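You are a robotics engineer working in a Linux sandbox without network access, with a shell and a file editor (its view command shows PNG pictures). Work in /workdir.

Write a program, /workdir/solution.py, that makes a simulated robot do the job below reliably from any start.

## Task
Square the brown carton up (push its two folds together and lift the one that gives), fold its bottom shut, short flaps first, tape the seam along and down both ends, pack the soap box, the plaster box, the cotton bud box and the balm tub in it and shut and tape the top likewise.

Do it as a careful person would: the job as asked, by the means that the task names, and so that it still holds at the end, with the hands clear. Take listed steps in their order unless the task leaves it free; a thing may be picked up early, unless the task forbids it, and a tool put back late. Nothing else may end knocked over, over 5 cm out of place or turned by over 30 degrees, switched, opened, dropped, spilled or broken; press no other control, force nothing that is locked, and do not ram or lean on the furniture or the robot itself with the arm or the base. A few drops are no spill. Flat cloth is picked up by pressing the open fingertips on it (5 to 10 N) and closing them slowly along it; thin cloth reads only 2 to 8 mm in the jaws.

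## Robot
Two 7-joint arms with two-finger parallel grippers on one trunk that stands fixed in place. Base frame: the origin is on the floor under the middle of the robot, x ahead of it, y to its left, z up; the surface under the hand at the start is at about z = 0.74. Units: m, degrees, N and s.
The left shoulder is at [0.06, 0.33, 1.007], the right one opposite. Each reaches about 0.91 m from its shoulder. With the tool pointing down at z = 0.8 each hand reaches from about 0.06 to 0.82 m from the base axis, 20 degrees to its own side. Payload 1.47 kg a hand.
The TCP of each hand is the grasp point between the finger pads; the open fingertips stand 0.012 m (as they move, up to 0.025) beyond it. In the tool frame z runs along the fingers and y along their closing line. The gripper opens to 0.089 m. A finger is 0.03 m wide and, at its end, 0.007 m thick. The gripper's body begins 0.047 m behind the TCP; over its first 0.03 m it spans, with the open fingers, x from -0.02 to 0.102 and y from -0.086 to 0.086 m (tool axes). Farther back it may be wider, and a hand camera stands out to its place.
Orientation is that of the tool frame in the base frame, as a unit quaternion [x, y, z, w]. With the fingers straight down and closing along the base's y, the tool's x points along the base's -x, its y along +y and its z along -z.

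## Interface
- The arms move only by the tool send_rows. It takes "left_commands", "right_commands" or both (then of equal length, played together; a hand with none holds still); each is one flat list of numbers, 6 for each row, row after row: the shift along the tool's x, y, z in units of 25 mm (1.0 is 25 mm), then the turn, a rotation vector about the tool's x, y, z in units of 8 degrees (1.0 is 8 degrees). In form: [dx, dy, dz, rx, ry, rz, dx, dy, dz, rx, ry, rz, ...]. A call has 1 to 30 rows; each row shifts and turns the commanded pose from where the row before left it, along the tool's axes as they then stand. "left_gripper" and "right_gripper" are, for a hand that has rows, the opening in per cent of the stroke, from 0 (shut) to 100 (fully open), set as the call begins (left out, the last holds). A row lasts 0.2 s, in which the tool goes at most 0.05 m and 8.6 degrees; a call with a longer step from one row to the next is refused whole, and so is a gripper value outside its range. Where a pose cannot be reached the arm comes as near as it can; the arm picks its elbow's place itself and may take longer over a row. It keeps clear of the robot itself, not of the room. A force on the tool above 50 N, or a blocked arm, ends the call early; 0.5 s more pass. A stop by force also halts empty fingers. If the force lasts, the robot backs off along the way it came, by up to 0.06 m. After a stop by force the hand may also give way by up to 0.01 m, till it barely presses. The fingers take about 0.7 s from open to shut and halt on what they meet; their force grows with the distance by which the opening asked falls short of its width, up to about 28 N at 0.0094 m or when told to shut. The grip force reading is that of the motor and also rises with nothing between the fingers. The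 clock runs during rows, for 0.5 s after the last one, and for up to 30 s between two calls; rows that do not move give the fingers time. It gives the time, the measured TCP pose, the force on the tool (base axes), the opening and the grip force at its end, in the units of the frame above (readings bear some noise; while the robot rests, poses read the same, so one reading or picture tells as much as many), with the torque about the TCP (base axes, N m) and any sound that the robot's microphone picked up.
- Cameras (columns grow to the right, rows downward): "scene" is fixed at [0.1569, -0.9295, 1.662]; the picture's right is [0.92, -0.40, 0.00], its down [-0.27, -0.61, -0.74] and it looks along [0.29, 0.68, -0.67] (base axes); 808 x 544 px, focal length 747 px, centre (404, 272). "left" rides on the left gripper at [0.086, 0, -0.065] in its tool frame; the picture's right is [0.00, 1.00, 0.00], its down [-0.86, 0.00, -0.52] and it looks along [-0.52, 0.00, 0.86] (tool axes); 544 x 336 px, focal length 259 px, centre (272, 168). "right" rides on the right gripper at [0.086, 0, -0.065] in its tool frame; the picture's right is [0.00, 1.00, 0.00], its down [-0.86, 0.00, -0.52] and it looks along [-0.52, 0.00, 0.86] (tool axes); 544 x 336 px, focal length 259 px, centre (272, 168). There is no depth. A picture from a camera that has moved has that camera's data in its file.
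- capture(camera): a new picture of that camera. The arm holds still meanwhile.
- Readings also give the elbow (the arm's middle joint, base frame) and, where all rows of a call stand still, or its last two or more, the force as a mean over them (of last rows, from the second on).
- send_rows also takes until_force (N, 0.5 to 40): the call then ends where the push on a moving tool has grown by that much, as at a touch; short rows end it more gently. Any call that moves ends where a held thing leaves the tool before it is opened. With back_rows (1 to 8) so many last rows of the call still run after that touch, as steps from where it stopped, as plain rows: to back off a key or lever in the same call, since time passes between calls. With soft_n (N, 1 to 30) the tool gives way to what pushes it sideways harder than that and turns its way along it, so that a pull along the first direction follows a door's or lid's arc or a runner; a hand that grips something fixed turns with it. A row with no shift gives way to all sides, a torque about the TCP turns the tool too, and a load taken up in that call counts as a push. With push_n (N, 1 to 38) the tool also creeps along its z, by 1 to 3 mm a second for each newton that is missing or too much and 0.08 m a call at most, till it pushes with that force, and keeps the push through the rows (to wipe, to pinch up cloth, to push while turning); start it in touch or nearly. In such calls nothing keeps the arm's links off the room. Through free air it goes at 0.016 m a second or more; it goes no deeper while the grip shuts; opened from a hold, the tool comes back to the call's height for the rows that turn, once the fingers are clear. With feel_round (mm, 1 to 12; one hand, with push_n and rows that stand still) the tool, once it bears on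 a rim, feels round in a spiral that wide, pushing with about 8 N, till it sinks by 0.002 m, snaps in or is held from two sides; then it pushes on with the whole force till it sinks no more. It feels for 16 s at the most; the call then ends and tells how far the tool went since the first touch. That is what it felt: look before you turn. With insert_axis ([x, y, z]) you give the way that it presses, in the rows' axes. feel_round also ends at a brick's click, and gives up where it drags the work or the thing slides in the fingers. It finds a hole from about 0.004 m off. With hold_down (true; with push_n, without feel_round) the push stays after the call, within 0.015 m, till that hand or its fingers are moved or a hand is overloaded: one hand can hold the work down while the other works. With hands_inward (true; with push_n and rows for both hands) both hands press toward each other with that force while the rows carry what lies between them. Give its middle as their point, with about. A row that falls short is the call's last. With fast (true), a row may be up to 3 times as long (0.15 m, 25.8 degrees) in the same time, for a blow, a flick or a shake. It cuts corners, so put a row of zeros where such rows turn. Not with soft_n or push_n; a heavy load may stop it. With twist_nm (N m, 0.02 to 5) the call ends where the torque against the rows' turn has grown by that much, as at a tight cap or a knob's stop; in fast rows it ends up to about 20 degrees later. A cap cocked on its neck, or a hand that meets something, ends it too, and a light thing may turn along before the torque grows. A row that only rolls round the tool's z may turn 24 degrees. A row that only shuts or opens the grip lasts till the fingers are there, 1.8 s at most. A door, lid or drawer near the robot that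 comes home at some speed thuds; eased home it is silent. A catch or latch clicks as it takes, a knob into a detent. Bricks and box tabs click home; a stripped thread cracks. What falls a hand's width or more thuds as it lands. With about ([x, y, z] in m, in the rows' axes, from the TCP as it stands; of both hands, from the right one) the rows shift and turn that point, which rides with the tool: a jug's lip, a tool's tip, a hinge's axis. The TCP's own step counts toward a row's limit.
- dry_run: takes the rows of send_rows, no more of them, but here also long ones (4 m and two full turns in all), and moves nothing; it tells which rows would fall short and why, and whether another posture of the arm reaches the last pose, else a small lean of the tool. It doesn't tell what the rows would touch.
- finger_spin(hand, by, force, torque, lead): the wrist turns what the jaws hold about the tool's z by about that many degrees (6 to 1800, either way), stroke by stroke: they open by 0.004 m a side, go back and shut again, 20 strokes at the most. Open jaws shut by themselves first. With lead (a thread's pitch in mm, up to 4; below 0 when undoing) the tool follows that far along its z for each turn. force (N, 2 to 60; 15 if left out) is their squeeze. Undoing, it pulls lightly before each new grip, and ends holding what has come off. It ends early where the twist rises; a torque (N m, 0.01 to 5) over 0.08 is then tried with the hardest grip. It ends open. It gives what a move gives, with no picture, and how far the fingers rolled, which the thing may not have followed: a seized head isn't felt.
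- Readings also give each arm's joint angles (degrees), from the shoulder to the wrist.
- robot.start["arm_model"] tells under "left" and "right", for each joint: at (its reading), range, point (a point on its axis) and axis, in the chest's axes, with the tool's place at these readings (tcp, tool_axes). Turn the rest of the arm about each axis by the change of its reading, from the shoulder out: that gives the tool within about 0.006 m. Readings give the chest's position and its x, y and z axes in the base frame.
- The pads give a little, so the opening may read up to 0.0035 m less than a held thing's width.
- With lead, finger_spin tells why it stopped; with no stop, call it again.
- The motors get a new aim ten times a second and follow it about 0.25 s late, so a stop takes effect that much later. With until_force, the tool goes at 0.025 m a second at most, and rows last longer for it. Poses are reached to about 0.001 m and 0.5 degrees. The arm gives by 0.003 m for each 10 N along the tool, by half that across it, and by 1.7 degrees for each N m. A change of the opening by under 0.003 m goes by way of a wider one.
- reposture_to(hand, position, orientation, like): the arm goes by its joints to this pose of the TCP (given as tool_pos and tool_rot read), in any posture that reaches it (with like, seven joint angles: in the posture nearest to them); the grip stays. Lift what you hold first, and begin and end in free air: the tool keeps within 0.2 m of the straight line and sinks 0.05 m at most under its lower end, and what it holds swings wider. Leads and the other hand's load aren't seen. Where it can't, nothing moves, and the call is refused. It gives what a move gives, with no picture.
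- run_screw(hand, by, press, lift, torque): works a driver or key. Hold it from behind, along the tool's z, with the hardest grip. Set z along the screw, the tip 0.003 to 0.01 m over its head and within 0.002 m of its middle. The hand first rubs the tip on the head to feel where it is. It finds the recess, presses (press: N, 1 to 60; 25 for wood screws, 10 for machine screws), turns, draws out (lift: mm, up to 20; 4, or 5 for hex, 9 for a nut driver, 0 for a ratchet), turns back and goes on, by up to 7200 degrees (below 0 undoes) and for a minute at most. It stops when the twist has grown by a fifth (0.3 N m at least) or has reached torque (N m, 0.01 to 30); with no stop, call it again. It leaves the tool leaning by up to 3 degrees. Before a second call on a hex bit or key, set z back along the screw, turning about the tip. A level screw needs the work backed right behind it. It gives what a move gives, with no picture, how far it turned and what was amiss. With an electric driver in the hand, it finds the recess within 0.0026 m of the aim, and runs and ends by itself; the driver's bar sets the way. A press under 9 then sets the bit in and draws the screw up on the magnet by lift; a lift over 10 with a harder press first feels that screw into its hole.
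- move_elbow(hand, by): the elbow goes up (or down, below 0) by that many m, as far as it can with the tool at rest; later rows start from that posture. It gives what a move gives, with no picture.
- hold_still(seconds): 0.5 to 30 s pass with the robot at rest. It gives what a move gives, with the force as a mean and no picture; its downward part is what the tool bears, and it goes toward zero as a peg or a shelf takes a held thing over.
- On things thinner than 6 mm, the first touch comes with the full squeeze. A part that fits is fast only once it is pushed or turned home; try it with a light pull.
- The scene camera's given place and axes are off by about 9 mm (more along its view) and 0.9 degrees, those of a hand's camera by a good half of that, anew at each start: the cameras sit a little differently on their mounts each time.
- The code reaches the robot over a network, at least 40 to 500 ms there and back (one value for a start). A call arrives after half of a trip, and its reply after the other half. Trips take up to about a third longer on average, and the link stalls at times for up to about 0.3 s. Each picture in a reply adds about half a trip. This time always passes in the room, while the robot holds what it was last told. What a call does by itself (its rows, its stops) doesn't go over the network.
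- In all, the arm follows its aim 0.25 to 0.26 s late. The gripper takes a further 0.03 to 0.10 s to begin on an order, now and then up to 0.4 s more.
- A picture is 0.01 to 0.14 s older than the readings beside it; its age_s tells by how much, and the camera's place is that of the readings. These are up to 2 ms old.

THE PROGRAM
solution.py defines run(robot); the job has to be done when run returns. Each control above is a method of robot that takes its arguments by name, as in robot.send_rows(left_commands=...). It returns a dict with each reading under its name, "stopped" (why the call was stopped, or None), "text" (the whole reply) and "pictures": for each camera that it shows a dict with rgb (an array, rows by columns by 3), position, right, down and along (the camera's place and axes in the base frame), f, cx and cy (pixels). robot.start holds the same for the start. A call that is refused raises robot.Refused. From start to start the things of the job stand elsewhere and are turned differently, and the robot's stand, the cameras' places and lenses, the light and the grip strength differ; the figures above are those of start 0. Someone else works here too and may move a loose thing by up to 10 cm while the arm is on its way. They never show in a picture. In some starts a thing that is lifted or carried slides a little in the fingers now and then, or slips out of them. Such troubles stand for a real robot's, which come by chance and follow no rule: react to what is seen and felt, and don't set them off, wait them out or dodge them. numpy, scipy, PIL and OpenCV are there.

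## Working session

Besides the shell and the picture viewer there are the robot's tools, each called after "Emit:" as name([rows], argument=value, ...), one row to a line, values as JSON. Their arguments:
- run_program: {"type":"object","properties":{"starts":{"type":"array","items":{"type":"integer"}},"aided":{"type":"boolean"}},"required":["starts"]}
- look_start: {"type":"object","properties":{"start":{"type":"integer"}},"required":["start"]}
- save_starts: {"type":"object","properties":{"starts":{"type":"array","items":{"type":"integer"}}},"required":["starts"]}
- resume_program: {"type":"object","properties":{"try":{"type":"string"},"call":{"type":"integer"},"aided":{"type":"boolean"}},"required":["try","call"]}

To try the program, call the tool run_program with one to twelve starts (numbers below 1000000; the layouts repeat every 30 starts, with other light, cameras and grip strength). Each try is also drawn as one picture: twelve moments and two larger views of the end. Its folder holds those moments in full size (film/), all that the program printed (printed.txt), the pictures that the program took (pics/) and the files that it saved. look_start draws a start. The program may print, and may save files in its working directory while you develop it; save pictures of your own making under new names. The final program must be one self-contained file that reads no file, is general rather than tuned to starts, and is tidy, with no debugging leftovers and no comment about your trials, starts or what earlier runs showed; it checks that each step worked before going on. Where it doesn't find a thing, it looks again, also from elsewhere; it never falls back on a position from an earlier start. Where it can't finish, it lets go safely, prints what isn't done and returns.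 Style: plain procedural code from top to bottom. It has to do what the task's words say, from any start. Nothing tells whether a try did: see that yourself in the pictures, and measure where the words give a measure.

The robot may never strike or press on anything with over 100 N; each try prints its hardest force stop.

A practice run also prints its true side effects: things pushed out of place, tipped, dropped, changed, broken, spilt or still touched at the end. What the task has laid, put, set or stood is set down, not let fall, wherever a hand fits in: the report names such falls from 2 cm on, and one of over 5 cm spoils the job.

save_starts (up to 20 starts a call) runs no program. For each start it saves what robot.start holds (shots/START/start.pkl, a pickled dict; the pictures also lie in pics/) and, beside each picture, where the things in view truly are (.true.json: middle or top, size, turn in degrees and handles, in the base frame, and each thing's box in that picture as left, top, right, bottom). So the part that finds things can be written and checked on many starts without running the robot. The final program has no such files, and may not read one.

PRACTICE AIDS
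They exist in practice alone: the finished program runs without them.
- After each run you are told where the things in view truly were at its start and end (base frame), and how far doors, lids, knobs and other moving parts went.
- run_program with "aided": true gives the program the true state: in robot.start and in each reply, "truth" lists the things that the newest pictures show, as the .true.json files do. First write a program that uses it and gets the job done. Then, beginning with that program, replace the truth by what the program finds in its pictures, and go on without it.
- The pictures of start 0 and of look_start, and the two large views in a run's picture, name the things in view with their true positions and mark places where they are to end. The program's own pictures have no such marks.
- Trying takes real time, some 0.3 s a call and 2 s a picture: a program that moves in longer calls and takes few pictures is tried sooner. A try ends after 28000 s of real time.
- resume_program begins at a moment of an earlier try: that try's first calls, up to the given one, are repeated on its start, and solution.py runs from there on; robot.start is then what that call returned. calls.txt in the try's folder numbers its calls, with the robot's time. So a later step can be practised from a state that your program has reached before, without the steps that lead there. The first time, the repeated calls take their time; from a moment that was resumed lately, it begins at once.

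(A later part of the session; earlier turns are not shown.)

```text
start 8: the program ran to its end; ended at 747 s after 331 calls; force stops 0; side effects: none; picture: runs/078_start8/film.png
truly, at the start (base frame, m): brown carton middle [0.421, -0.055, 0.742], turned -90.0 degrees; soap box middle [0.374, 0.255, 0.761], turned -90.0 degrees; brown carton inside top [0.376, -0.055, 0.818], turned -90.0 degrees; plaster box middle [0.374, 0.165, 0.759], turned -90.0 degrees; cotton bud box middle [0.496, 0.255, 0.763], turned -90.0 degrees; balm tub middle [0.496, 0.165, 0.762], turned -90.0 degrees; goods board middle [0.436, 0.21, 0.744], turned -90.0 degrees; brown carton left bottom flap middle [0.336, -0.02, 0.748], turned to 0.0 degrees (shut 90.0, open 0.0); brown carton left wall middle [0.421, -0.02, 0.748], turned to 2.0 degrees (shut 90.0, open 0.0); brown carton front bottom flap middle [0.332, -0.055, 0.742], turned to 0.0 degrees (shut 90.0, open 0.0); brown carton back wall middle [0.421, -0.205, 0.751], turned to 178.0 degrees (shut 90.0, open 0.0); brown carton back bottom flap middle [0.332, -0.205, 0.751], turned to 0.0 degrees (shut 90.0, open 0.0); brown carton left top flap middle [0.506, -0.02, 0.748], turned to 0.0 degrees (shut 90.0, open 0.0); brown carton front top flap middle [0.51, -0.055, 0.742], turned to 0.0 degrees (shut 90.0, open 0.0); brown carton back top flap middle [0.51, -0.205, 0.751], turned to 0.0 degrees (shut 90.0, open 0.0); leaflet middle [0.713, -0.127, 0.873], turned -87.0 degrees
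truly, at the end (base frame, m): brown carton middle [0.335, -0.124, 0.866], turned -92.0 degrees; soap box middle [0.374, 0.255, 0.761], turned -90.0 degrees; brown carton inside top [0.412, -0.126, 0.911], turned -92.0 degrees; plaster box middle [0.374, 0.165, 0.759], turned -90.0 degrees; cotton bud box middle [0.496, 0.255, 0.763], turned -90.0 degrees; balm tub middle [0.496, 0.165, 0.762], turned -90.0 degrees; red tape gun middle [0.389, -0.408, 0.769], turned 70.0 degrees; brown carton right wall middle [0.408, -0.242, 0.866], turned to 87.4 degrees (shut 90.0, open 0.0); brown carton right top flap middle [0.408, -0.241, 0.782], turned to 0.0 degrees (shut 90.0, open 0.0); brown carton right bottom flap middle [0.411, -0.203, 0.914], turned to 89.2 degrees (shut 90.0, open 0.0); brown carton back bottom flap middle [0.457, -0.134, 0.94], turned to 53.3 degrees (shut 90.0, open 0.0); brown carton back wall middle [0.488, -0.135, 0.866], turned to 92.6 degrees (shut 90.0, open 0.0); brown carton front bottom flap middle [0.365, -0.125, 0.94], turned to 53.3 degrees (shut 90.0, open 0.0); brown carton front top flap middle [0.335, -0.124, 0.778], turned to -0.3 degrees (shut 90.0, open 0.0); goods board middle [0.436, 0.21, 0.744], turned -90.0 degrees; brown carton left bottom flap middle [0.412, -0.056, 0.914], turned to 88.8 degrees (shut 90.0, open 0.0)
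truly, parts that move: brown carton left bottom flap turns from 90 (shut) to 0 (open) degrees: 0 at the start, 0 to 141.2 on the way, 88.8 at the end; brown carton left wall turns from 90 (shut) to 0 (open) degrees: 2 at the start, 2 to 135 on the way, 87.4 at the end; brown carton front bottom flap turns from 90 (shut) to 0 (open) degrees: 0 at the start, 0 to 90.3 on the way, 53.3 at the end; brown carton back wall turns from 90 (shut) to 0 (open) degrees: 178 at the start, 45 to 178 on the way, 92.6 at the end; brown carton back bottom flap turns from 90 (shut) to 0 (open) degrees: 0 at the start, 0 to 90.3 on the way, 53.3 at the end; brown carton left top flap turns from 90 (shut) to 0 (open) degrees: 0 at the start, 0 to 0 on the way, -0 at the end; brown carton front top flap turns from 90 (shut) to 0 (open) degrees: 0 at the start, -2.8 to 0.4 on the way, -0.3 at the end; brown carton back top flap turns from 90 (shut) to 0 (open) degrees: 0 at the start, 0 to 5.6 on the way, 1.5 at the end
#115 Trouble: a thing slipped out of the right hand
#147 Trouble: a hand met something on its way
#178 Trouble: a hand met something on its way
#213 Trouble: a hand met something on its way
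#284 Trouble: a thing slipped out of the right hand
stopped early
calls 331

start 11: the program ran to its end; ended at 558 s after 228 calls; force stops 0; side effects: none; picture: runs/078_start11/film.png
truly, at the start (base frame, m): brown carton middle [0.521, -0.055, 0.742], turned -90.0 degrees; soap box middle [0.474, 0.255, 0.761], turned -90.0 degrees; brown carton inside top [0.476, -0.055, 0.818], turned -90.0 degrees; plaster box middle [0.474, 0.165, 0.759], turned -90.0 degrees; cotton bud box middle [0.596, 0.255, 0.763], turned -90.0 degrees; balm tub middle [0.596, 0.165, 0.762], turned -90.0 degrees; goods board middle [0.536, 0.21, 0.744], turned -90.0 degrees; brown carton back bottom flap middle [0.432, -0.205, 0.751], turned to 0.0 degrees (shut 90.0, open 0.0); brown carton front bottom flap middle [0.432, -0.055, 0.742], turned to 0.0 degrees (shut 90.0, open 0.0); brown carton left bottom flap middle [0.436, -0.02, 0.748], turned to 0.0 degrees (shut 90.0, open 0.0); brown carton back wall middle [0.521, -0.205, 0.751], turned to 178.0 degrees (shut 90.0, open 0.0); brown carton left wall middle [0.521, -0.02, 0.748], turned to 2.0 degrees (shut 90.0, open 0.0); brown carton right bottom flap middle [0.436, -0.24, 0.744], turned to -0.0 degrees (shut 90.0, open 0.0); brown carton right wall middle [0.521, -0.24, 0.744], turned to 2.0 degrees (shut 90.0, open 0.0); brown carton back top flap middle [0.61, -0.205, 0.751], turned to 0.0 degrees (shut 90.0, open 0.0); brown carton front top flap middle [0.61, -0.055, 0.742], turned to 0.0 degrees (shut 90.0, open 0.0)
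truly, at the end (base frame, m): brown carton middle [0.362, -0.126, 0.866], turned -93.0 degrees; soap box middle [0.474, 0.255, 0.761], turned -90.0 degrees; brown carton inside top [0.439, -0.13, 0.911], turned -93.0 degrees; plaster box middle [0.474, 0.165, 0.759], turned -90.0 degrees; cotton bud box middle [0.596, 0.255, 0.763], turned -90.0 degrees; balm tub middle [0.596, 0.165, 0.762], turned -90.0 degrees; brown carton back bottom flap middle [0.484, -0.139, 0.94], turned to 53.2 degrees (shut 90.0, open 0.0); brown carton back wall middle [0.515, -0.141, 0.866], turned to 92.6 degrees (shut 90.0, open 0.0); brown carton left bottom flap middle [0.441, -0.06, 0.914], turned to 88.8 degrees (shut 90.0, open 0.0); brown carton right bottom flap middle [0.436, -0.207, 0.914], turned to 88.8 degrees (shut 90.0, open 0.0); brown carton front bottom flap middle [0.393, -0.127, 0.94], turned to 53.2 degrees (shut 90.0, open 0.0); brown carton left wall middle [0.445, -0.022, 0.866], turned to 87.4 degrees (shut 90.0, open 0.0); brown carton back top flap middle [0.514, -0.141, 0.778], turned to 1.7 degrees (shut 90.0, open 0.0); brown carton right wall middle [0.432, -0.245, 0.866], turned to 87.4 degrees (shut 90.0, open 0.0); leaflet middle [0.912, -0.138, 0.873], turned -89.0 degrees; brown carton left top flap middle [0.445, -0.022, 0.782], turned to -0.0 degrees (shut 90.0, open 0.0)
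truly, parts that move: brown carton back bottom flap turns from 90 (shut) to 0 (open) degrees: 0 at the start, 0 to 90.3 on the way, 53.2 at the end; brown carton front bottom flap turns from 90 (shut) to 0 (open) degrees: 0 at the start, 0 to 90.3 on the way, 53.2 at the end; brown carton left bottom flap turns from 90 (shut) to 0 (open) degrees: 0 at the start, 0 to 141.9 on the way, 88.8 at the end; brown carton back wall turns from 90 (shut) to 0 (open) degrees: 178 at the start, 45 to 178 on the way, 92.6 at the end; brown carton left wall turns from 90 (shut) to 0 (open) degrees: 2 at the start, 2 to 135 on the way, 87.4 at the end; brown carton right bottom flap turns from 90 (shut) to 0 (open) degrees: -0 at the start, -0 to 141.5 on the way, 88.8 at the end; brown carton right wall turns from 90 (shut) to 0 (open) degrees: 2 at the start, 2 to 135 on the way, 87.4 at the end; brown carton back top flap turns from 90 (shut) to 0 (open) degrees: 0 at the start, 0 to 5.6 on the way, 1.7 at the end
#121 Trouble: a thing slipped out of the right hand
stopped early
calls 228

start 12: the program ran to its end; ended at 463 s after 199 calls; force stops 0; side effects: none; picture: runs/078_start12/film.png
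truly, at the start (base frame, m): brown carton middle [0.471, -0.005, 0.742], turned -90.0 degrees; soap box middle [0.424, 0.305, 0.761], turned -90.0 degrees; brown carton inside top [0.426, -0.005, 0.818], turned -90.0 degrees; plaster box middle [0.424, 0.215, 0.759], turned -90.0 degrees; cotton bud box middle [0.546, 0.305, 0.763], turned -90.0 degrees; balm tub middle [0.546, 0.215, 0.762], turned -90.0 degrees; goods board middle [0.486, 0.26, 0.744], turned -90.0 degrees; brown carton back wall middle [0.471, -0.155, 0.751], turned to 178.0 degrees (shut 90.0, open 0.0); brown carton back bottom flap middle [0.382, -0.155, 0.751], turned to 0.0 degrees (shut 90.0, open 0.0); brown carton left wall middle [0.471, 0.03, 0.748], turned to 2.0 degrees (shut 90.0, open 0.0); brown carton front bottom flap middle [0.382, -0.005, 0.742], turned to 0.0 degrees (shut 90.0, open 0.0); brown carton right wall middle [0.471, -0.19, 0.744], turned to 2.0 degrees (shut 90.0, open 0.0); brown carton back top flap middle [0.56, -0.155, 0.751], turned to 0.0 degrees (shut 90.0, open 0.0); brown carton left bottom flap middle [0.386, 0.03, 0.748], turned to 0.0 degrees (shut 90.0, open 0.0); brown carton front top flap middle [0.56, -0.005, 0.742], turned to 0.0 degrees (shut 90.0, open 0.0); brown carton right bottom flap middle [0.386, -0.19, 0.744], turned to -0.0 degrees (shut 90.0, open 0.0)
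truly, at the end (base frame, m): brown carton middle [0.333, -0.128, 0.866], turned -90.0 degrees; soap box middle [0.424, 0.305, 0.761], turned -90.0 degrees; brown carton inside top [0.41, -0.127, 0.911], turned -90.0 degrees; plaster box middle [0.424, 0.215, 0.759], turned -90.0 degrees; cotton bud box middle [0.546, 0.305, 0.763], turned -90.0 degrees; balm tub middle [0.546, 0.215, 0.762], turned -90.0 degrees; brown carton back bottom flap middle [0.456, -0.134, 0.94], turned to 53.3 degrees (shut 90.0, open 0.0); brown carton back wall middle [0.487, -0.134, 0.866], turned to 92.6 degrees (shut 90.0, open 0.0); brown carton left bottom flap middle [0.408, -0.057, 0.914], turned to 88.8 degrees (shut 90.0, open 0.0); brown carton left wall middle [0.409, -0.019, 0.866], turned to 87.4 degrees (shut 90.0, open 0.0); brown carton front bottom flap middle [0.364, -0.128, 0.94], turned to 53.2 degrees (shut 90.0, open 0.0); brown carton right bottom flap middle [0.412, -0.204, 0.914], turned to 88.8 degrees (shut 90.0, open 0.0); leaflet middle [0.803, -0.063, 0.873], turned -82.0 degrees; brown carton back top flap middle [0.486, -0.134, 0.778], turned to 0.9 degrees (shut 90.0, open 0.0); brown carton right wall middle [0.41, -0.243, 0.866], turned to 87.4 degrees (shut 90.0, open 0.0); brown carton left top flap middle [0.409, -0.019, 0.782], turned to -0.0 degrees (shut 90.0, open 0.0)
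truly, parts that move: brown carton back wall turns from 90 (shut) to 0 (open) degrees: 178 at the start, 45 to 178 on the way, 92.6 at the end; brown carton back bottom flap turns from 90 (shut) to 0 (open) degrees: 0 at the start, 0 to 90.3 on the way, 53.3 at the end; brown carton left wall turns from 90 (shut) to 0 (open) degrees: 2 at the start, 2 to 135 on the way, 87.4 at the end; brown carton front bottom flap turns from 90 (shut) to 0 (open) degrees: 0 at the start, 0 to 90.3 on the way, 53.2 at the end; brown carton right wall turns from 90 (shut) to 0 (open) degrees: 2 at the start, 2 to 135 on the way, 87.4 at the end; brown carton back top flap turns from 90 (shut) to 0 (open) degrees: 0 at the start, 0 to 5.5 on the way, 0.9 at the end; brown carton left bottom flap turns from 90 (shut) to 0 (open) degrees: 0 at the start, 0 to 141.7 on the way, 88.8 at the end; brown carton front top flap turns from 90 (shut) to 0 (open) degrees: 0 at the start, -2.8 to 1.4 on the way, 0.1 at the end
#117 Trouble: a thing slipped out of the right hand
stopped early
calls 199

start 14: the program ran to its end; ended at 524 s after 223 calls; force stops 0; side effects: none; picture: runs/078_start14/film.png
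truly, at the start (base frame, m): brown carton middle [0.471, -0.055, 0.742], turned -90.0 degrees; soap box middle [0.424, 0.255, 0.761], turned -90.0 degrees; brown carton inside top [0.426, -0.055, 0.818], turned -90.0 degrees; plaster box middle [0.424, 0.165, 0.759], turned -90.0 degrees; cotton bud box middle [0.546, 0.255, 0.763], turned -90.0 degrees; balm tub middle [0.546, 0.165, 0.762], turned -90.0 degrees; brown carton left wall middle [0.471, -0.02, 0.748], turned to 2.0 degrees (shut 90.0, open 0.0); brown carton back wall middle [0.471, -0.205, 0.751], turned to 178.0 degrees (shut 90.0, open 0.0); brown carton front bottom flap middle [0.382, -0.055, 0.742], turned to 0.0 degrees (shut 90.0, open 0.0); brown carton left bottom flap middle [0.386, -0.02, 0.748], turned to 0.0 degrees (shut 90.0, open 0.0); brown carton back bottom flap middle [0.382, -0.205, 0.751], turned to 0.0 degrees (shut 90.0, open 0.0); brown carton left top flap middle [0.556, -0.02, 0.748], turned to 0.0 degrees (shut 90.0, open 0.0); brown carton front top flap middle [0.56, -0.055, 0.742], turned to 0.0 degrees (shut 90.0, open 0.0); brown carton back top flap middle [0.56, -0.205, 0.751], turned to 0.0 degrees (shut 90.0, open 0.0); brown carton right wall middle [0.471, -0.24, 0.744], turned to 2.0 degrees (shut 90.0, open 0.0); brown carton right bottom flap middle [0.386, -0.24, 0.744], turned to -0.0 degrees (shut 90.0, open 0.0)
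truly, at the end (base frame, m): brown carton middle [0.264, -0.089, 0.866], turned -110.0 degrees; soap box middle [0.424, 0.255, 0.761], turned -90.0 degrees; brown carton inside top [0.336, -0.116, 0.911], turned -110.0 degrees; plaster box middle [0.424, 0.165, 0.759], turned -90.0 degrees; cotton bud box middle [0.546, 0.255, 0.763], turned -90.0 degrees; balm tub middle [0.546, 0.165, 0.762], turned -90.0 degrees; red tape gun middle [0.495, -0.449, 0.769], turned -9.0 degrees; goods board middle [0.486, 0.21, 0.744], turned -90.0 degrees; brown carton right bottom flap middle [0.311, -0.188, 0.914], turned to 88.7 degrees (shut 90.0, open 0.0); brown carton right wall middle [0.296, -0.223, 0.866], turned to 87.7 degrees (shut 90.0, open 0.0)
truly, parts that move: brown carton left wall turns from 90 (shut) to 0 (open) degrees: 2 at the start, 2 to 135 on the way, 87.7 at the end; brown carton back wall turns from 90 (shut) to 0 (open) degrees: 178 at the start, 45 to 178 on the way, 92.3 at the end; brown carton front bottom flap turns from 90 (shut) to 0 (open) degrees: 0 at the start, 0 to 90.3 on the way, 52.9 at the end; brown carton left bottom flap turns from 90 (shut) to 0 (open) degrees: 0 at the start, 0 to 141.7 on the way, 88.7 at the end; brown carton back bottom flap turns from 90 (shut) to 0 (open) degrees: 0 at the start, 0 to 90.3 on the way, 52.8 at the end; brown carton left top flap turns from 90 (shut) to 0 (open) degrees: 0 at the start, 0 to 0 on the way, -0 at the end; brown carton front top flap turns from 90 (shut) to 0 (open) degrees: 0 at the start, -3 to 0.9 on the way, 0.6 at the end; brown carton back top flap turns from 90 (shut) to 0 (open) degrees: 0 at the start, 0 to 6.5 on the way, 0.9 at the end
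#115 Trouble: a thing slipped out of the right hand
#148 Trouble: the fingers did not get the stray thing
stopped early
calls 223

start 17: the program ran to its end; ended at 751 s after 331 calls; force stops 0; side effects: none; picture: runs/078_start17/film.png
truly, at the start (base frame, m): brown carton middle [0.471, 0.045, 0.742], turned -90.0 degrees; soap box middle [0.424, 0.355, 0.761], turned -90.0 degrees; brown carton inside top [0.426, 0.045, 0.818], turned -90.0 degrees; plaster box middle [0.424, 0.265, 0.759], turned -90.0 degrees; cotton bud box middle [0.546, 0.355, 0.763], turned -90.0 degrees; balm tub middle [0.546, 0.265, 0.762], turned -90.0 degrees; goods board middle [0.486, 0.31, 0.744], turned -90.0 degrees; brown carton back wall middle [0.471, -0.105, 0.751], turned to 178.0 degrees (shut 90.0, open 0.0); brown carton left wall middle [0.471, 0.08, 0.748], turned to 2.0 degrees (shut 90.0, open 0.0); brown carton back bottom flap middle [0.382, -0.105, 0.751], turned to 0.0 degrees (shut 90.0, open 0.0); brown carton back top flap middle [0.56, -0.105, 0.751], turned to 0.0 degrees (shut 90.0, open 0.0); brown carton front bottom flap middle [0.382, 0.045, 0.742], turned to 0.0 degrees (shut 90.0, open 0.0); brown carton left bottom flap middle [0.386, 0.08, 0.748], turned to 0.0 degrees (shut 90.0, open 0.0); brown carton front top flap middle [0.56, 0.045, 0.742], turned to 0.0 degrees (shut 90.0, open 0.0); brown carton left top flap middle [0.556, 0.08, 0.748], turned to 0.0 degrees (shut 90.0, open 0.0); leaflet middle [0.837, -0.014, 0.873], turned -98.0 degrees
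truly, at the end (base frame, m): brown carton middle [0.315, -0.122, 0.866], turned -93.0 degrees; soap box middle [0.424, 0.355, 0.761], turned -90.0 degrees; brown carton inside top [0.392, -0.125, 0.911], turned -93.0 degrees; plaster box middle [0.424, 0.265, 0.759], turned -90.0 degrees; cotton bud box middle [0.546, 0.355, 0.763], turned -90.0 degrees; balm tub middle [0.542, 0.275, 0.762], turned -81.0 degrees; brown carton left bottom flap middle [0.394, -0.055, 0.914], turned to 88.8 degrees (shut 90.0, open 0.0); brown carton back bottom flap middle [0.438, -0.134, 0.94], turned to 52.9 degrees (shut 90.0, open 0.0); brown carton left wall middle [0.397, -0.017, 0.866], turned to 87.4 degrees (shut 90.0, open 0.0); brown carton front bottom flap middle [0.346, -0.123, 0.94], turned to 53.0 degrees (shut 90.0, open 0.0); brown carton back wall middle [0.468, -0.136, 0.866], turned to 92.6 degrees (shut 90.0, open 0.0); brown carton left top flap middle [0.397, -0.017, 0.782], turned to 0.3 degrees (shut 90.0, open 0.0); goods board middle [0.486, 0.31, 0.744], turned -90.0 degrees; brown carton right bottom flap middle [0.389, -0.202, 0.914], turned to 88.8 degrees (shut 90.0, open 0.0); red tape gun middle [0.739, 0.036, 0.768], turned -103.0 degrees; brown carton back top flap middle [0.468, -0.136, 0.778], turned to -0.4 degrees (shut 90.0, open 0.0)
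truly, parts that move: brown carton back wall turns from 90 (shut) to 0 (open) degrees: 178 at the start, 45 to 178 on the way, 92.6 at the end; brown carton left wall turns from 90 (shut) to 0 (open) degrees: 2 at the start, 2 to 135 on the way, 87.4 at the end; brown carton back bottom flap turns from 90 (shut) to 0 (open) degrees: 0 at the start, -0.2 to 90.3 on the way, 52.9 at the end; brown carton back top flap turns from 90 (shut) to 0 (open) degrees: 0 at the start, -0.4 to 3.7 on the way, -0.4 at the end; brown carton front bottom flap turns from 90 (shut) to 0 (open) degrees: 0 at the start, -0.2 to 90.3 on the way, 53 at the end; brown carton left bottom flap turns from 90 (shut) to 0 (open) degrees: 0 at the start, 0 to 142.6 on the way, 88.8 at the end; brown carton front top flap turns from 90 (shut) to 0 (open) degrees: 0 at the start, -1.6 to 0.9 on the way, 0.7 at the end; brown carton left top flap turns from 90 (shut) to 0 (open) degrees: 0 at the start, 0 to 0.3 on the way, 0.3 at the end
#117 Trouble: a thing slipped out of the right hand
#150 Trouble: a hand met something on its way
#186 Trouble: a hand met something on its way
#248 Trouble: a hand met something on its way
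#285 Trouble: a hand met something on its way
stopped early
calls 331

start 20: the program ran to its end; ended at 684 s after 292 calls; force stops 0; side effects: none; picture: runs/078_start20/film.png
truly, at the start (base frame, m): brown carton middle [0.571, -0.055, 0.742], turned -90.0 degrees; soap box middle [0.581, 0.265, 0.761], turned 3.0 degrees; brown carton inside top [0.526, -0.055, 0.818], turned -90.0 degrees; plaster box middle [0.671, 0.271, 0.759], turned 3.0 degrees; cotton bud box middle [0.574, 0.387, 0.763], turned 3.0 degrees; balm tub middle [0.664, 0.392, 0.762], turned 3.0 degrees; brown carton back wall middle [0.571, -0.205, 0.751], turned to 178.0 degrees (shut 90.0, open 0.0); brown carton back bottom flap middle [0.482, -0.205, 0.751], turned to 0.0 degrees (shut 90.0, open 0.0); brown carton front bottom flap middle [0.482, -0.055, 0.742], turned to 0.0 degrees (shut 90.0, open 0.0); brown carton back top flap middle [0.66, -0.205, 0.751], turned to 0.0 degrees (shut 90.0, open 0.0); brown carton left wall middle [0.571, -0.02, 0.748], turned to 2.0 degrees (shut 90.0, open 0.0); brown carton left bottom flap middle [0.486, -0.02, 0.748], turned to 0.0 degrees (shut 90.0, open 0.0); brown carton front top flap middle [0.66, -0.055, 0.742], turned to 0.0 degrees (shut 90.0, open 0.0); brown carton left top flap middle [0.656, -0.02, 0.748], turned to 0.0 degrees (shut 90.0, open 0.0); leaflet middle [0.876, -0.118, 0.873], turned -100.0 degrees; red tape gun middle [0.581, -0.468, 0.769], turned 6.0 degrees
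truly, at the end (base frame, m): brown carton middle [0.412, -0.124, 0.866], turned -93.0 degrees; soap box middle [0.581, 0.265, 0.761], turned 3.0 degrees; brown carton inside top [0.489, -0.129, 0.911], turned -93.0 degrees; plaster box middle [0.671, 0.271, 0.759], turned 3.0 degrees; cotton bud box middle [0.574, 0.387, 0.763], turned 3.0 degrees; balm tub middle [0.664, 0.392, 0.762], turned 3.0 degrees; red tape gun middle [0.586, -0.468, 0.769], turned 6.0 degrees; brown carton right wall middle [0.483, -0.243, 0.866], turned to 87.4 degrees (shut 90.0, open 0.0); brown carton right bottom flap middle [0.486, -0.205, 0.914], turned to 89.6 degrees (shut 90.0, open 0.0); brown carton back bottom flap middle [0.535, -0.138, 0.94], turned to 53.3 degrees (shut 90.0, open 0.0); brown carton right top flap middle [0.483, -0.243, 0.782], turned to 0.0 degrees (shut 90.0, open 0.0); goods board middle [0.622, 0.33, 0.744], turned 3.0 degrees; brown carton front bottom flap middle [0.443, -0.126, 0.94], turned to 53.3 degrees (shut 90.0, open 0.0)
truly, parts that move: brown carton back wall turns from 90 (shut) to 0 (open) degrees: 178 at the start, 45 to 178 on the way, 92.6 at the end; brown carton back bottom flap turns from 90 (shut) to 0 (open) degrees: 0 at the start, 0 to 90.3 on the way, 53.3 at the end; brown carton front bottom flap turns from 90 (shut) to 0 (open) degrees: 0 at the start, 0 to 90.3 on the way, 53.3 at the end; brown carton back top flap turns from 90 (shut) to 0 (open) degrees: 0 at the start, 0 to 5.9 on the way, 1.6 at the end; brown carton left wall turns from 90 (shut) to 0 (open) degrees: 2 at the start, 2 to 135 on the way, 87.4 at the end; brown carton left bottom flap turns from 90 (shut) to 0 (open) degrees: 0 at the start, 0 to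 139.7 on the way, 88.9 at the end; brown carton front top flap turns from 90 (shut) to 0 (open) degrees: 0 at the start, -2.2 to 0.8 on the way, 0.2 at the end; brown carton left top flap turns from 90 (shut) to 0 (open) degrees: 0 at the start, 0 to 0 on the way, -0 at the end
#120 Trouble: a thing slipped out of the right hand
#153 Trouble: a hand met something on its way
#187 Trouble: a hand met something on its way
stopped early
calls 292

start 23: the program ran to its end; ended at 687 s after 299 calls; force stops 0; side effects: none; picture: runs/078_start23/film.png
truly, at the start (base frame, m): brown carton middle [0.568, -0.004, 0.742], turned -89.0 degrees; soap box middle [0.751, 0.345, 0.761], turned 99.0 degrees; brown carton inside top [0.523, -0.005, 0.818], turned -89.0 degrees; plaster box middle [0.737, 0.434, 0.759], turned 99.0 degrees; cotton bud box middle [0.631, 0.325, 0.763], turned 99.0 degrees; balm tub middle [0.616, 0.414, 0.762], turned 99.0 degrees; brown carton back bottom flap middle [0.481, -0.156, 0.751], turned to 0.0 degrees (shut 90.0, open 0.0); brown carton front bottom flap middle [0.479, -0.006, 0.742], turned to 0.0 degrees (shut 90.0, open 0.0); brown carton left bottom flap middle [0.483, 0.03, 0.748], turned to 0.0 degrees (shut 90.0, open 0.0); brown carton right bottom flap middle [0.486, -0.191, 0.744], turned to -0.0 degrees (shut 90.0, open 0.0); brown carton back wall middle [0.57, -0.154, 0.751], turned to 178.0 degrees (shut 90.0, open 0.0); brown carton left wall middle [0.567, 0.031, 0.748], turned to 2.0 degrees (shut 90.0, open 0.0); brown carton right wall middle [0.571, -0.19, 0.744], turned to 2.0 degrees (shut 90.0, open 0.0); brown carton back top flap middle [0.659, -0.153, 0.751], turned to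 0.0 degrees (shut 90.0, open 0.0); goods board middle [0.683, 0.379, 0.744], turned 99.0 degrees; brown carton front top flap middle [0.657, -0.003, 0.742], turned to 0.0 degrees (shut 90.0, open 0.0)
truly, at the end (base frame, m): brown carton middle [0.408, -0.06, 0.866], turned -90.0 degrees; soap box middle [0.751, 0.345, 0.761], turned 99.0 degrees; brown carton inside top [0.485, -0.06, 0.911], turned -90.0 degrees; plaster box middle [0.737, 0.434, 0.759], turned 99.0 degrees; cotton bud box middle [0.63, 0.342, 0.763], turned 100.0 degrees; balm tub middle [0.616, 0.414, 0.762], turned 99.0 degrees; red tape gun middle [0.585, -0.423, 0.769], turned 7.0 degrees; brown carton right wall middle [0.486, -0.171, 0.866], turned to 89.9 degrees (shut 90.0, open 0.0); brown carton right bottom flap middle [0.485, -0.133, 0.915], turned to 87.2 degrees (shut 90.0, open 0.0); brown carton left wall middle [0.484, 0.052, 0.866], turned to 89.9 degrees (shut 90.0, open 0.0); brown carton right top flap middle [0.485, -0.171, 0.782], turned to 0.0 degrees (shut 90.0, open 0.0)
truly, parts that move: brown carton back bottom flap turns from 90 (shut) to 0 (open) degrees: 0 at the start, 0 to 90.3 on the way, 52.7 at the end; brown carton front bottom flap turns from 90 (shut) to 0 (open) degrees: 0 at the start, 0 to 90.3 on the way, 52.8 at the end; brown carton left bottom flap turns from 90 (shut) to 0 (open) degrees: 0 at the start, 0 to 141.4 on the way, 87.2 at the end; brown carton right bottom flap turns from 90 (shut) to 0 (open) degrees: -0 at the start, -0 to 142.4 on the way, 87.2 at the end; brown carton back wall turns from 90 (shut) to 0 (open) degrees: 178 at the start, 45 to 178 on the way, 90.1 at the end; brown carton left wall turns from 90 (shut) to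 0 (open) degrees: 2 at the start, 2 to 135 on the way, 89.9 at the end; brown carton right wall turns from 90 (shut) to 0 (open) degrees: 2 at the start, 2 to 135 on the way, 89.9 at the end; brown carton back top flap turns from 90 (shut) to 0 (open) degrees: 0 at the start, 0 to 4.6 on the way, 1 at the end
#116 Trouble: a thing slipped out of the right hand
#155 Trouble: the arm met something
#230 Trouble: a thing slipped out of the right hand
stopped early
calls 299

start 26: the program ran to its end; ended at 685 s after 331 calls; force stops 0; side effects: none; picture: runs/078_start26/film.png
truly, at the start (base frame, m): brown carton middle [0.371, -0.055, 0.742], turned -90.0 degrees; soap box middle [0.322, 0.386, 0.761], turned -98.0 degrees; brown carton inside top [0.326, -0.055, 0.818], turned -90.0 degrees; plaster box middle [0.309, 0.297, 0.759], turned -98.0 degrees; cotton bud box middle [0.442, 0.369, 0.763], turned -98.0 degrees; balm tub middle [0.429, 0.28, 0.762], turned -98.0 degrees; brown carton left top flap middle [0.456, -0.02, 0.748], turned to 0.0 degrees (shut 90.0, open 0.0); brown carton front top flap middle [0.46, -0.055, 0.742], turned to 0.0 degrees (shut 90.0, open 0.0); brown carton left wall middle [0.371, -0.02, 0.748], turned to 2.0 degrees (shut 90.0, open 0.0); brown carton back top flap middle [0.46, -0.205, 0.751], turned to 0.0 degrees (shut 90.0, open 0.0); goods board middle [0.376, 0.333, 0.744], turned -98.0 degrees; brown carton back wall middle [0.371, -0.205, 0.751], turned to 178.0 degrees (shut 90.0, open 0.0); leaflet middle [0.72, -0.122, 0.873], turned -89.0 degrees; brown carton right top flap middle [0.456, -0.24, 0.744], turned to -0.0 degrees (shut 90.0, open 0.0); brown carton left bottom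 flap middle [0.286, -0.02, 0.748], turned to 0.0 degrees (shut 90.0, open 0.0); brown carton front bottom flap middle [0.282, -0.055, 0.742], turned to 0.0 degrees (shut 90.0, open 0.0)
truly, at the end (base frame, m): brown carton middle [0.341, -0.128, 0.866], turned -94.0 degrees; soap box middle [0.322, 0.386, 0.761], turned -98.0 degrees; brown carton inside top [0.417, -0.134, 0.911], turned -94.0 degrees; plaster box middle [0.309, 0.297, 0.759], turned -98.0 degrees; cotton bud box middle [0.441, 0.369, 0.763], turned -98.0 degrees; balm tub middle [0.429, 0.28, 0.762], turned -98.0 degrees; goods board middle [0.376, 0.333, 0.744], turned -98.0 degrees; brown carton right bottom flap middle [0.413, -0.21, 0.914], turned to 88.8 degrees (shut 90.0, open 0.0); red tape gun middle [0.55, 0.454, 0.781], turned -72.0 degrees; brown carton right wall middle [0.409, -0.248, 0.866], turned to 87.5 degrees (shut 90.0, open 0.0); brown carton back bottom flap middle [0.463, -0.143, 0.94], turned to 53.2 degrees (shut 90.0, open 0.0); brown carton front bottom flap middle [0.371, -0.13, 0.94], turned to 53.2 degrees (shut 90.0, open 0.0); brown carton right top flap middle [0.409, -0.248, 0.782], turned to 0.0 degrees (shut 90.0, open 0.0); brown carton back wall middle [0.493, -0.145, 0.866], turned to 92.5 degrees (shut 90.0, open 0.0)
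truly, parts that move: brown carton left top flap turns from 90 (shut) to 0 (open) degrees: 0 at the start, 0 to 0.9 on the way, 0.9 at the end; brown carton front top flap turns from 90 (shut) to 0 (open) degrees: 0 at the start, -2.2 to 0.6 on the way, -0.1 at the end; brown carton left wall turns from 90 (shut) to 0 (open) degrees: 2 at the start, 2 to 135 on the way, 87.5 at the end; brown carton back top flap turns from 90 (shut) to 0 (open) degrees: 0 at the start, 0 to 3.6 on the way, 1.4 at the end; brown carton back wall turns from 90 (shut) to 0 (open) degrees: 178 at the start, 45 to 178 on the way, 92.5 at the end; brown carton right top flap turns from 90 (shut) to 0 (open) degrees: -0 at the start, -0 to -0 on the way, 0 at the end; brown carton left bottom flap turns from 90 (shut) to 0 (open) degrees: 0 at the start, 0 to 142 on the way, 88.8 at the end; brown carton front bottom flap turns from 90 (shut) to 0 (open) degrees: 0 at the start, 0 to 90.3 on the way, 53.2 at the end
#114 Trouble: a thing slipped out of the right hand
#150 Trouble: the tape gun is not to be seen
#181 Trouble: the tape gun is not to be seen
#213 Trouble: the tape gun is not to be seen
#245 Trouble: the tape gun is not to be seen
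#276 Trouble: the tape gun is not to be seen
#308 Trouble: the tape gun is not to be seen
stopped early
calls 331

start 0: the program ran to its end; ended at 466 s after 206 calls; force stops 0; side effects: none; picture: runs/078_start0/film.png
truly, at the start (base frame, m): brown carton middle [0.421, -0.005, 0.742], turned -90.0 degrees; soap box middle [0.374, 0.305, 0.761], turned -90.0 degrees; brown carton inside top [0.376, -0.005, 0.818], turned -90.0 degrees; plaster box middle [0.374, 0.215, 0.759], turned -90.0 degrees; cotton bud box middle [0.496, 0.305, 0.763], turned -90.0 degrees; balm tub middle [0.496, 0.215, 0.762], turned -90.0 degrees; brown carton left wall middle [0.421, 0.03, 0.748], turned to 2.0 degrees (shut 90.0, open 0.0); brown carton left top flap middle [0.506, 0.03, 0.748], turned to 0.0 degrees (shut 90.0, open 0.0); brown carton front top flap middle [0.51, -0.005, 0.742], turned to 0.0 degrees (shut 90.0, open 0.0); brown carton back wall middle [0.421, -0.155, 0.751], turned to 178.0 degrees (shut 90.0, open 0.0); brown carton back top flap middle [0.51, -0.155, 0.751], turned to 0.0 degrees (shut 90.0, open 0.0); brown carton left bottom flap middle [0.336, 0.03, 0.748], turned to 0.0 degrees (shut 90.0, open 0.0); brown carton front bottom flap middle [0.332, -0.005, 0.742], turned to 0.0 degrees (shut 90.0, open 0.0); brown carton right wall middle [0.421, -0.19, 0.744], turned to 2.0 degrees (shut 90.0, open 0.0); brown carton right top flap middle [0.506, -0.19, 0.744], turned to -0.0 degrees (shut 90.0, open 0.0); brown carton back bottom flap middle [0.332, -0.155, 0.751], turned to 0.0 degrees (shut 90.0, open 0.0)
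truly, at the end (base frame, m): brown carton middle [0.341, -0.128, 0.866], turned -95.0 degrees; soap box middle [0.374, 0.305, 0.761], turned -90.0 degrees; brown carton inside top [0.418, -0.136, 0.911], turned -95.0 degrees; plaster box middle [0.374, 0.215, 0.759], turned -90.0 degrees; cotton bud box middle [0.496, 0.305, 0.763], turned -90.0 degrees; balm tub middle [0.496, 0.215, 0.762], turned -90.0 degrees; brown carton right bottom flap middle [0.412, -0.212, 0.914], turned to 89.1 degrees (shut 90.0, open 0.0); brown carton right wall middle [0.407, -0.25, 0.866], turned to 87.4 degrees (shut 90.0, open 0.0); brown carton front bottom flap middle [0.372, -0.131, 0.94], turned to 53.2 degrees (shut 90.0, open 0.0); brown carton back bottom flap middle [0.463, -0.146, 0.94], turned to 53.2 degrees (shut 90.0, open 0.0); red tape gun middle [0.455, -0.4, 0.769], turned -4.0 degrees; brown carton right top flap middle [0.407, -0.25, 0.782], turned to 0.0 degrees (shut 90.0, open 0.0); goods board middle [0.436, 0.26, 0.744], turned -90.0 degrees; brown carton back wall middle [0.493, -0.149, 0.866], turned to 92.6 degrees (shut 90.0, open 0.0); brown carton left bottom flap middle [0.423, -0.065, 0.914], turned to 88.9 degrees (shut 90.0, open 0.0); brown carton front top flap middle [0.341, -0.128, 0.778], turned to -0.4 degrees (shut 90.0, open 0.0)
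truly, parts that move: brown carton left wall turns from 90 (shut) to 0 (open) degrees: 2 at the start, 2 to 135 on the way, 87.4 at the end; brown carton left top flap turns from 90 (shut) to 0 (open) degrees: 0 at the start, 0 to 0.6 on the way, 0.6 at the end; brown carton front top flap turns from 90 (shut) to 0 (open) degrees: 0 at the start, -2.8 to 0.7 on the way, -0.4 at the end; brown carton back wall turns from 90 (shut) to 0 (open) degrees: 178 at the start, 45 to 178 on the way, 92.6 at the end; brown carton back top flap turns from 90 (shut) to 0 (open) degrees: 0 at the start, 0 to 4.9 on the way, 1.4 at the end; brown carton left bottom flap turns from 90 (shut) to 0 (open) degrees: 0 at the start, 0 to 141.1 on the way, 88.9 at the end; brown carton front bottom flap turns from 90 (shut) to 0 (open) degrees: 0 at the start, 0 to 90.3 on the way, 53.2 at the end; brown carton right wall turns from 90 (shut) to 0 (open) degrees: 2 at the start, 2 to 135 on the way, 87.4 at the end
#121 Trouble: a thing slipped out of the right hand
#161 Trouble: a thing slipped out of the right hand
stopped early
calls 206
```

```bash
cd /workdir && ls && wc -l src/*.py && cat dev/lg.sh && cat dev/mk.sh && cat dev/final.sh
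```

```text
__pycache__
dev
old
pics
runs
shots
solution.py
src
start0
tmp
  323 src/a_base.py
  364 src/b_see.py
   42 src/b_truth.py
  642 src/c_steps.py
  364 src/d_mend.py
 1735 total
#!/bin/bash
# lg.sh try from to [width] [grep]: compact log
awk -v a=$2 -v b=$3 '/^#/{n=substr($1,2)+0} n>=a&&n<=b' /workdir/runs/$1/log.txt | sed -e 's/tape_seam>roll:[0-9]* //; s/shut_and_tape>//; s/approach_carton>see_carton:[0-9]* //; s/ s90,90 l90,90//; s/ snan,nan lnan,nan//; s/-0,/0,/g; s/,-0\]/,0]/g' | awk '/^#/{printf "\n%s",$0;next}{gsub(/^ +/," ");printf "%s",$0}' | grep -E "${5:-.}" | cut -c1-${4:-200}; echo
#!/bin/bash
# mk.sh truth|see [try N]
cd /workdir
{ cat src/a_base.py; [ $1 = truth ] && cat src/b_truth.py || cat src/b_see.py; cat src/c_steps.py src/d_mend.py; [ $1 = see ] && sed -n '/^def true_box/,/^def see_carton/p' src/b_truth.py | head -n -1
if [ -n "$2" ]; then echo "_SRC='$(ls -d /workdir/runs/$2*)/rec.pkl'; _N=$3"; else echo "_SRC=None; _N=0"; fi; echo "_DROP=${DROP:-None}; _STOP=${STOP:-None}; _RDROP=${RDROP:-None}"; cat dev/proxy2.py; } > solution.py; python -m py_compile solution.py
#!/bin/bash
cd /workdir
cat src/a_base.py src/b_see.py src/c_steps.py src/d_mend.py | grep -v "S\['q'\]" | python -c "
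import sys,re
s=sys.stdin.read()
s=re.sub(r'\n+(# -{20,})',r'\n\n\n\1',s)
open('solution.py','w').write(s.rstrip()+'\n')"
python -m py_compile solution.py
python - <<'P'
import ast,re
s=open('/workdir/solution.py').read(); t=ast.parse(s)
names=[n.name for n in t.body if isinstance(n,(ast.FunctionDef,ast.ClassDef))]+[x.id for n in t.body if isinstance(n,ast.Assign) for a in n.targets for x in ast.walk(a) if isinstance(x,ast.Name)]+[a.asname or a.name for n in t.body if isinstance(n,(ast.Import,ast.ImportFrom)) for a in n.names]
print('unused:',[n for n in names if len(re.findall(r'\b'+n+r'\b',s))<2])
for f in t.body:
    if isinstance(f,ast.FunctionDef):
        st={x.id for x in ast.walk(f) if isinstance(x,ast.Name) and isinstance(x.ctx,ast.Store)}|{a.arg for g in ast.walk(f) if isinstance(g,(ast.FunctionDef,ast.Lambda)) for a in g.args.args}; ld={x.id for x in ast.walk(f) if isinstance(x,ast.Name) and isinstance(x.ctx,ast.Load)}
        if st-ld-{'_'}: print(f.name,st-ld-{'_'})
L=s.split('\n'); print(len(L),'lines, longest',max(map(len,L)),'over 140:',sum(len(l)>140 for l in L))
P
```

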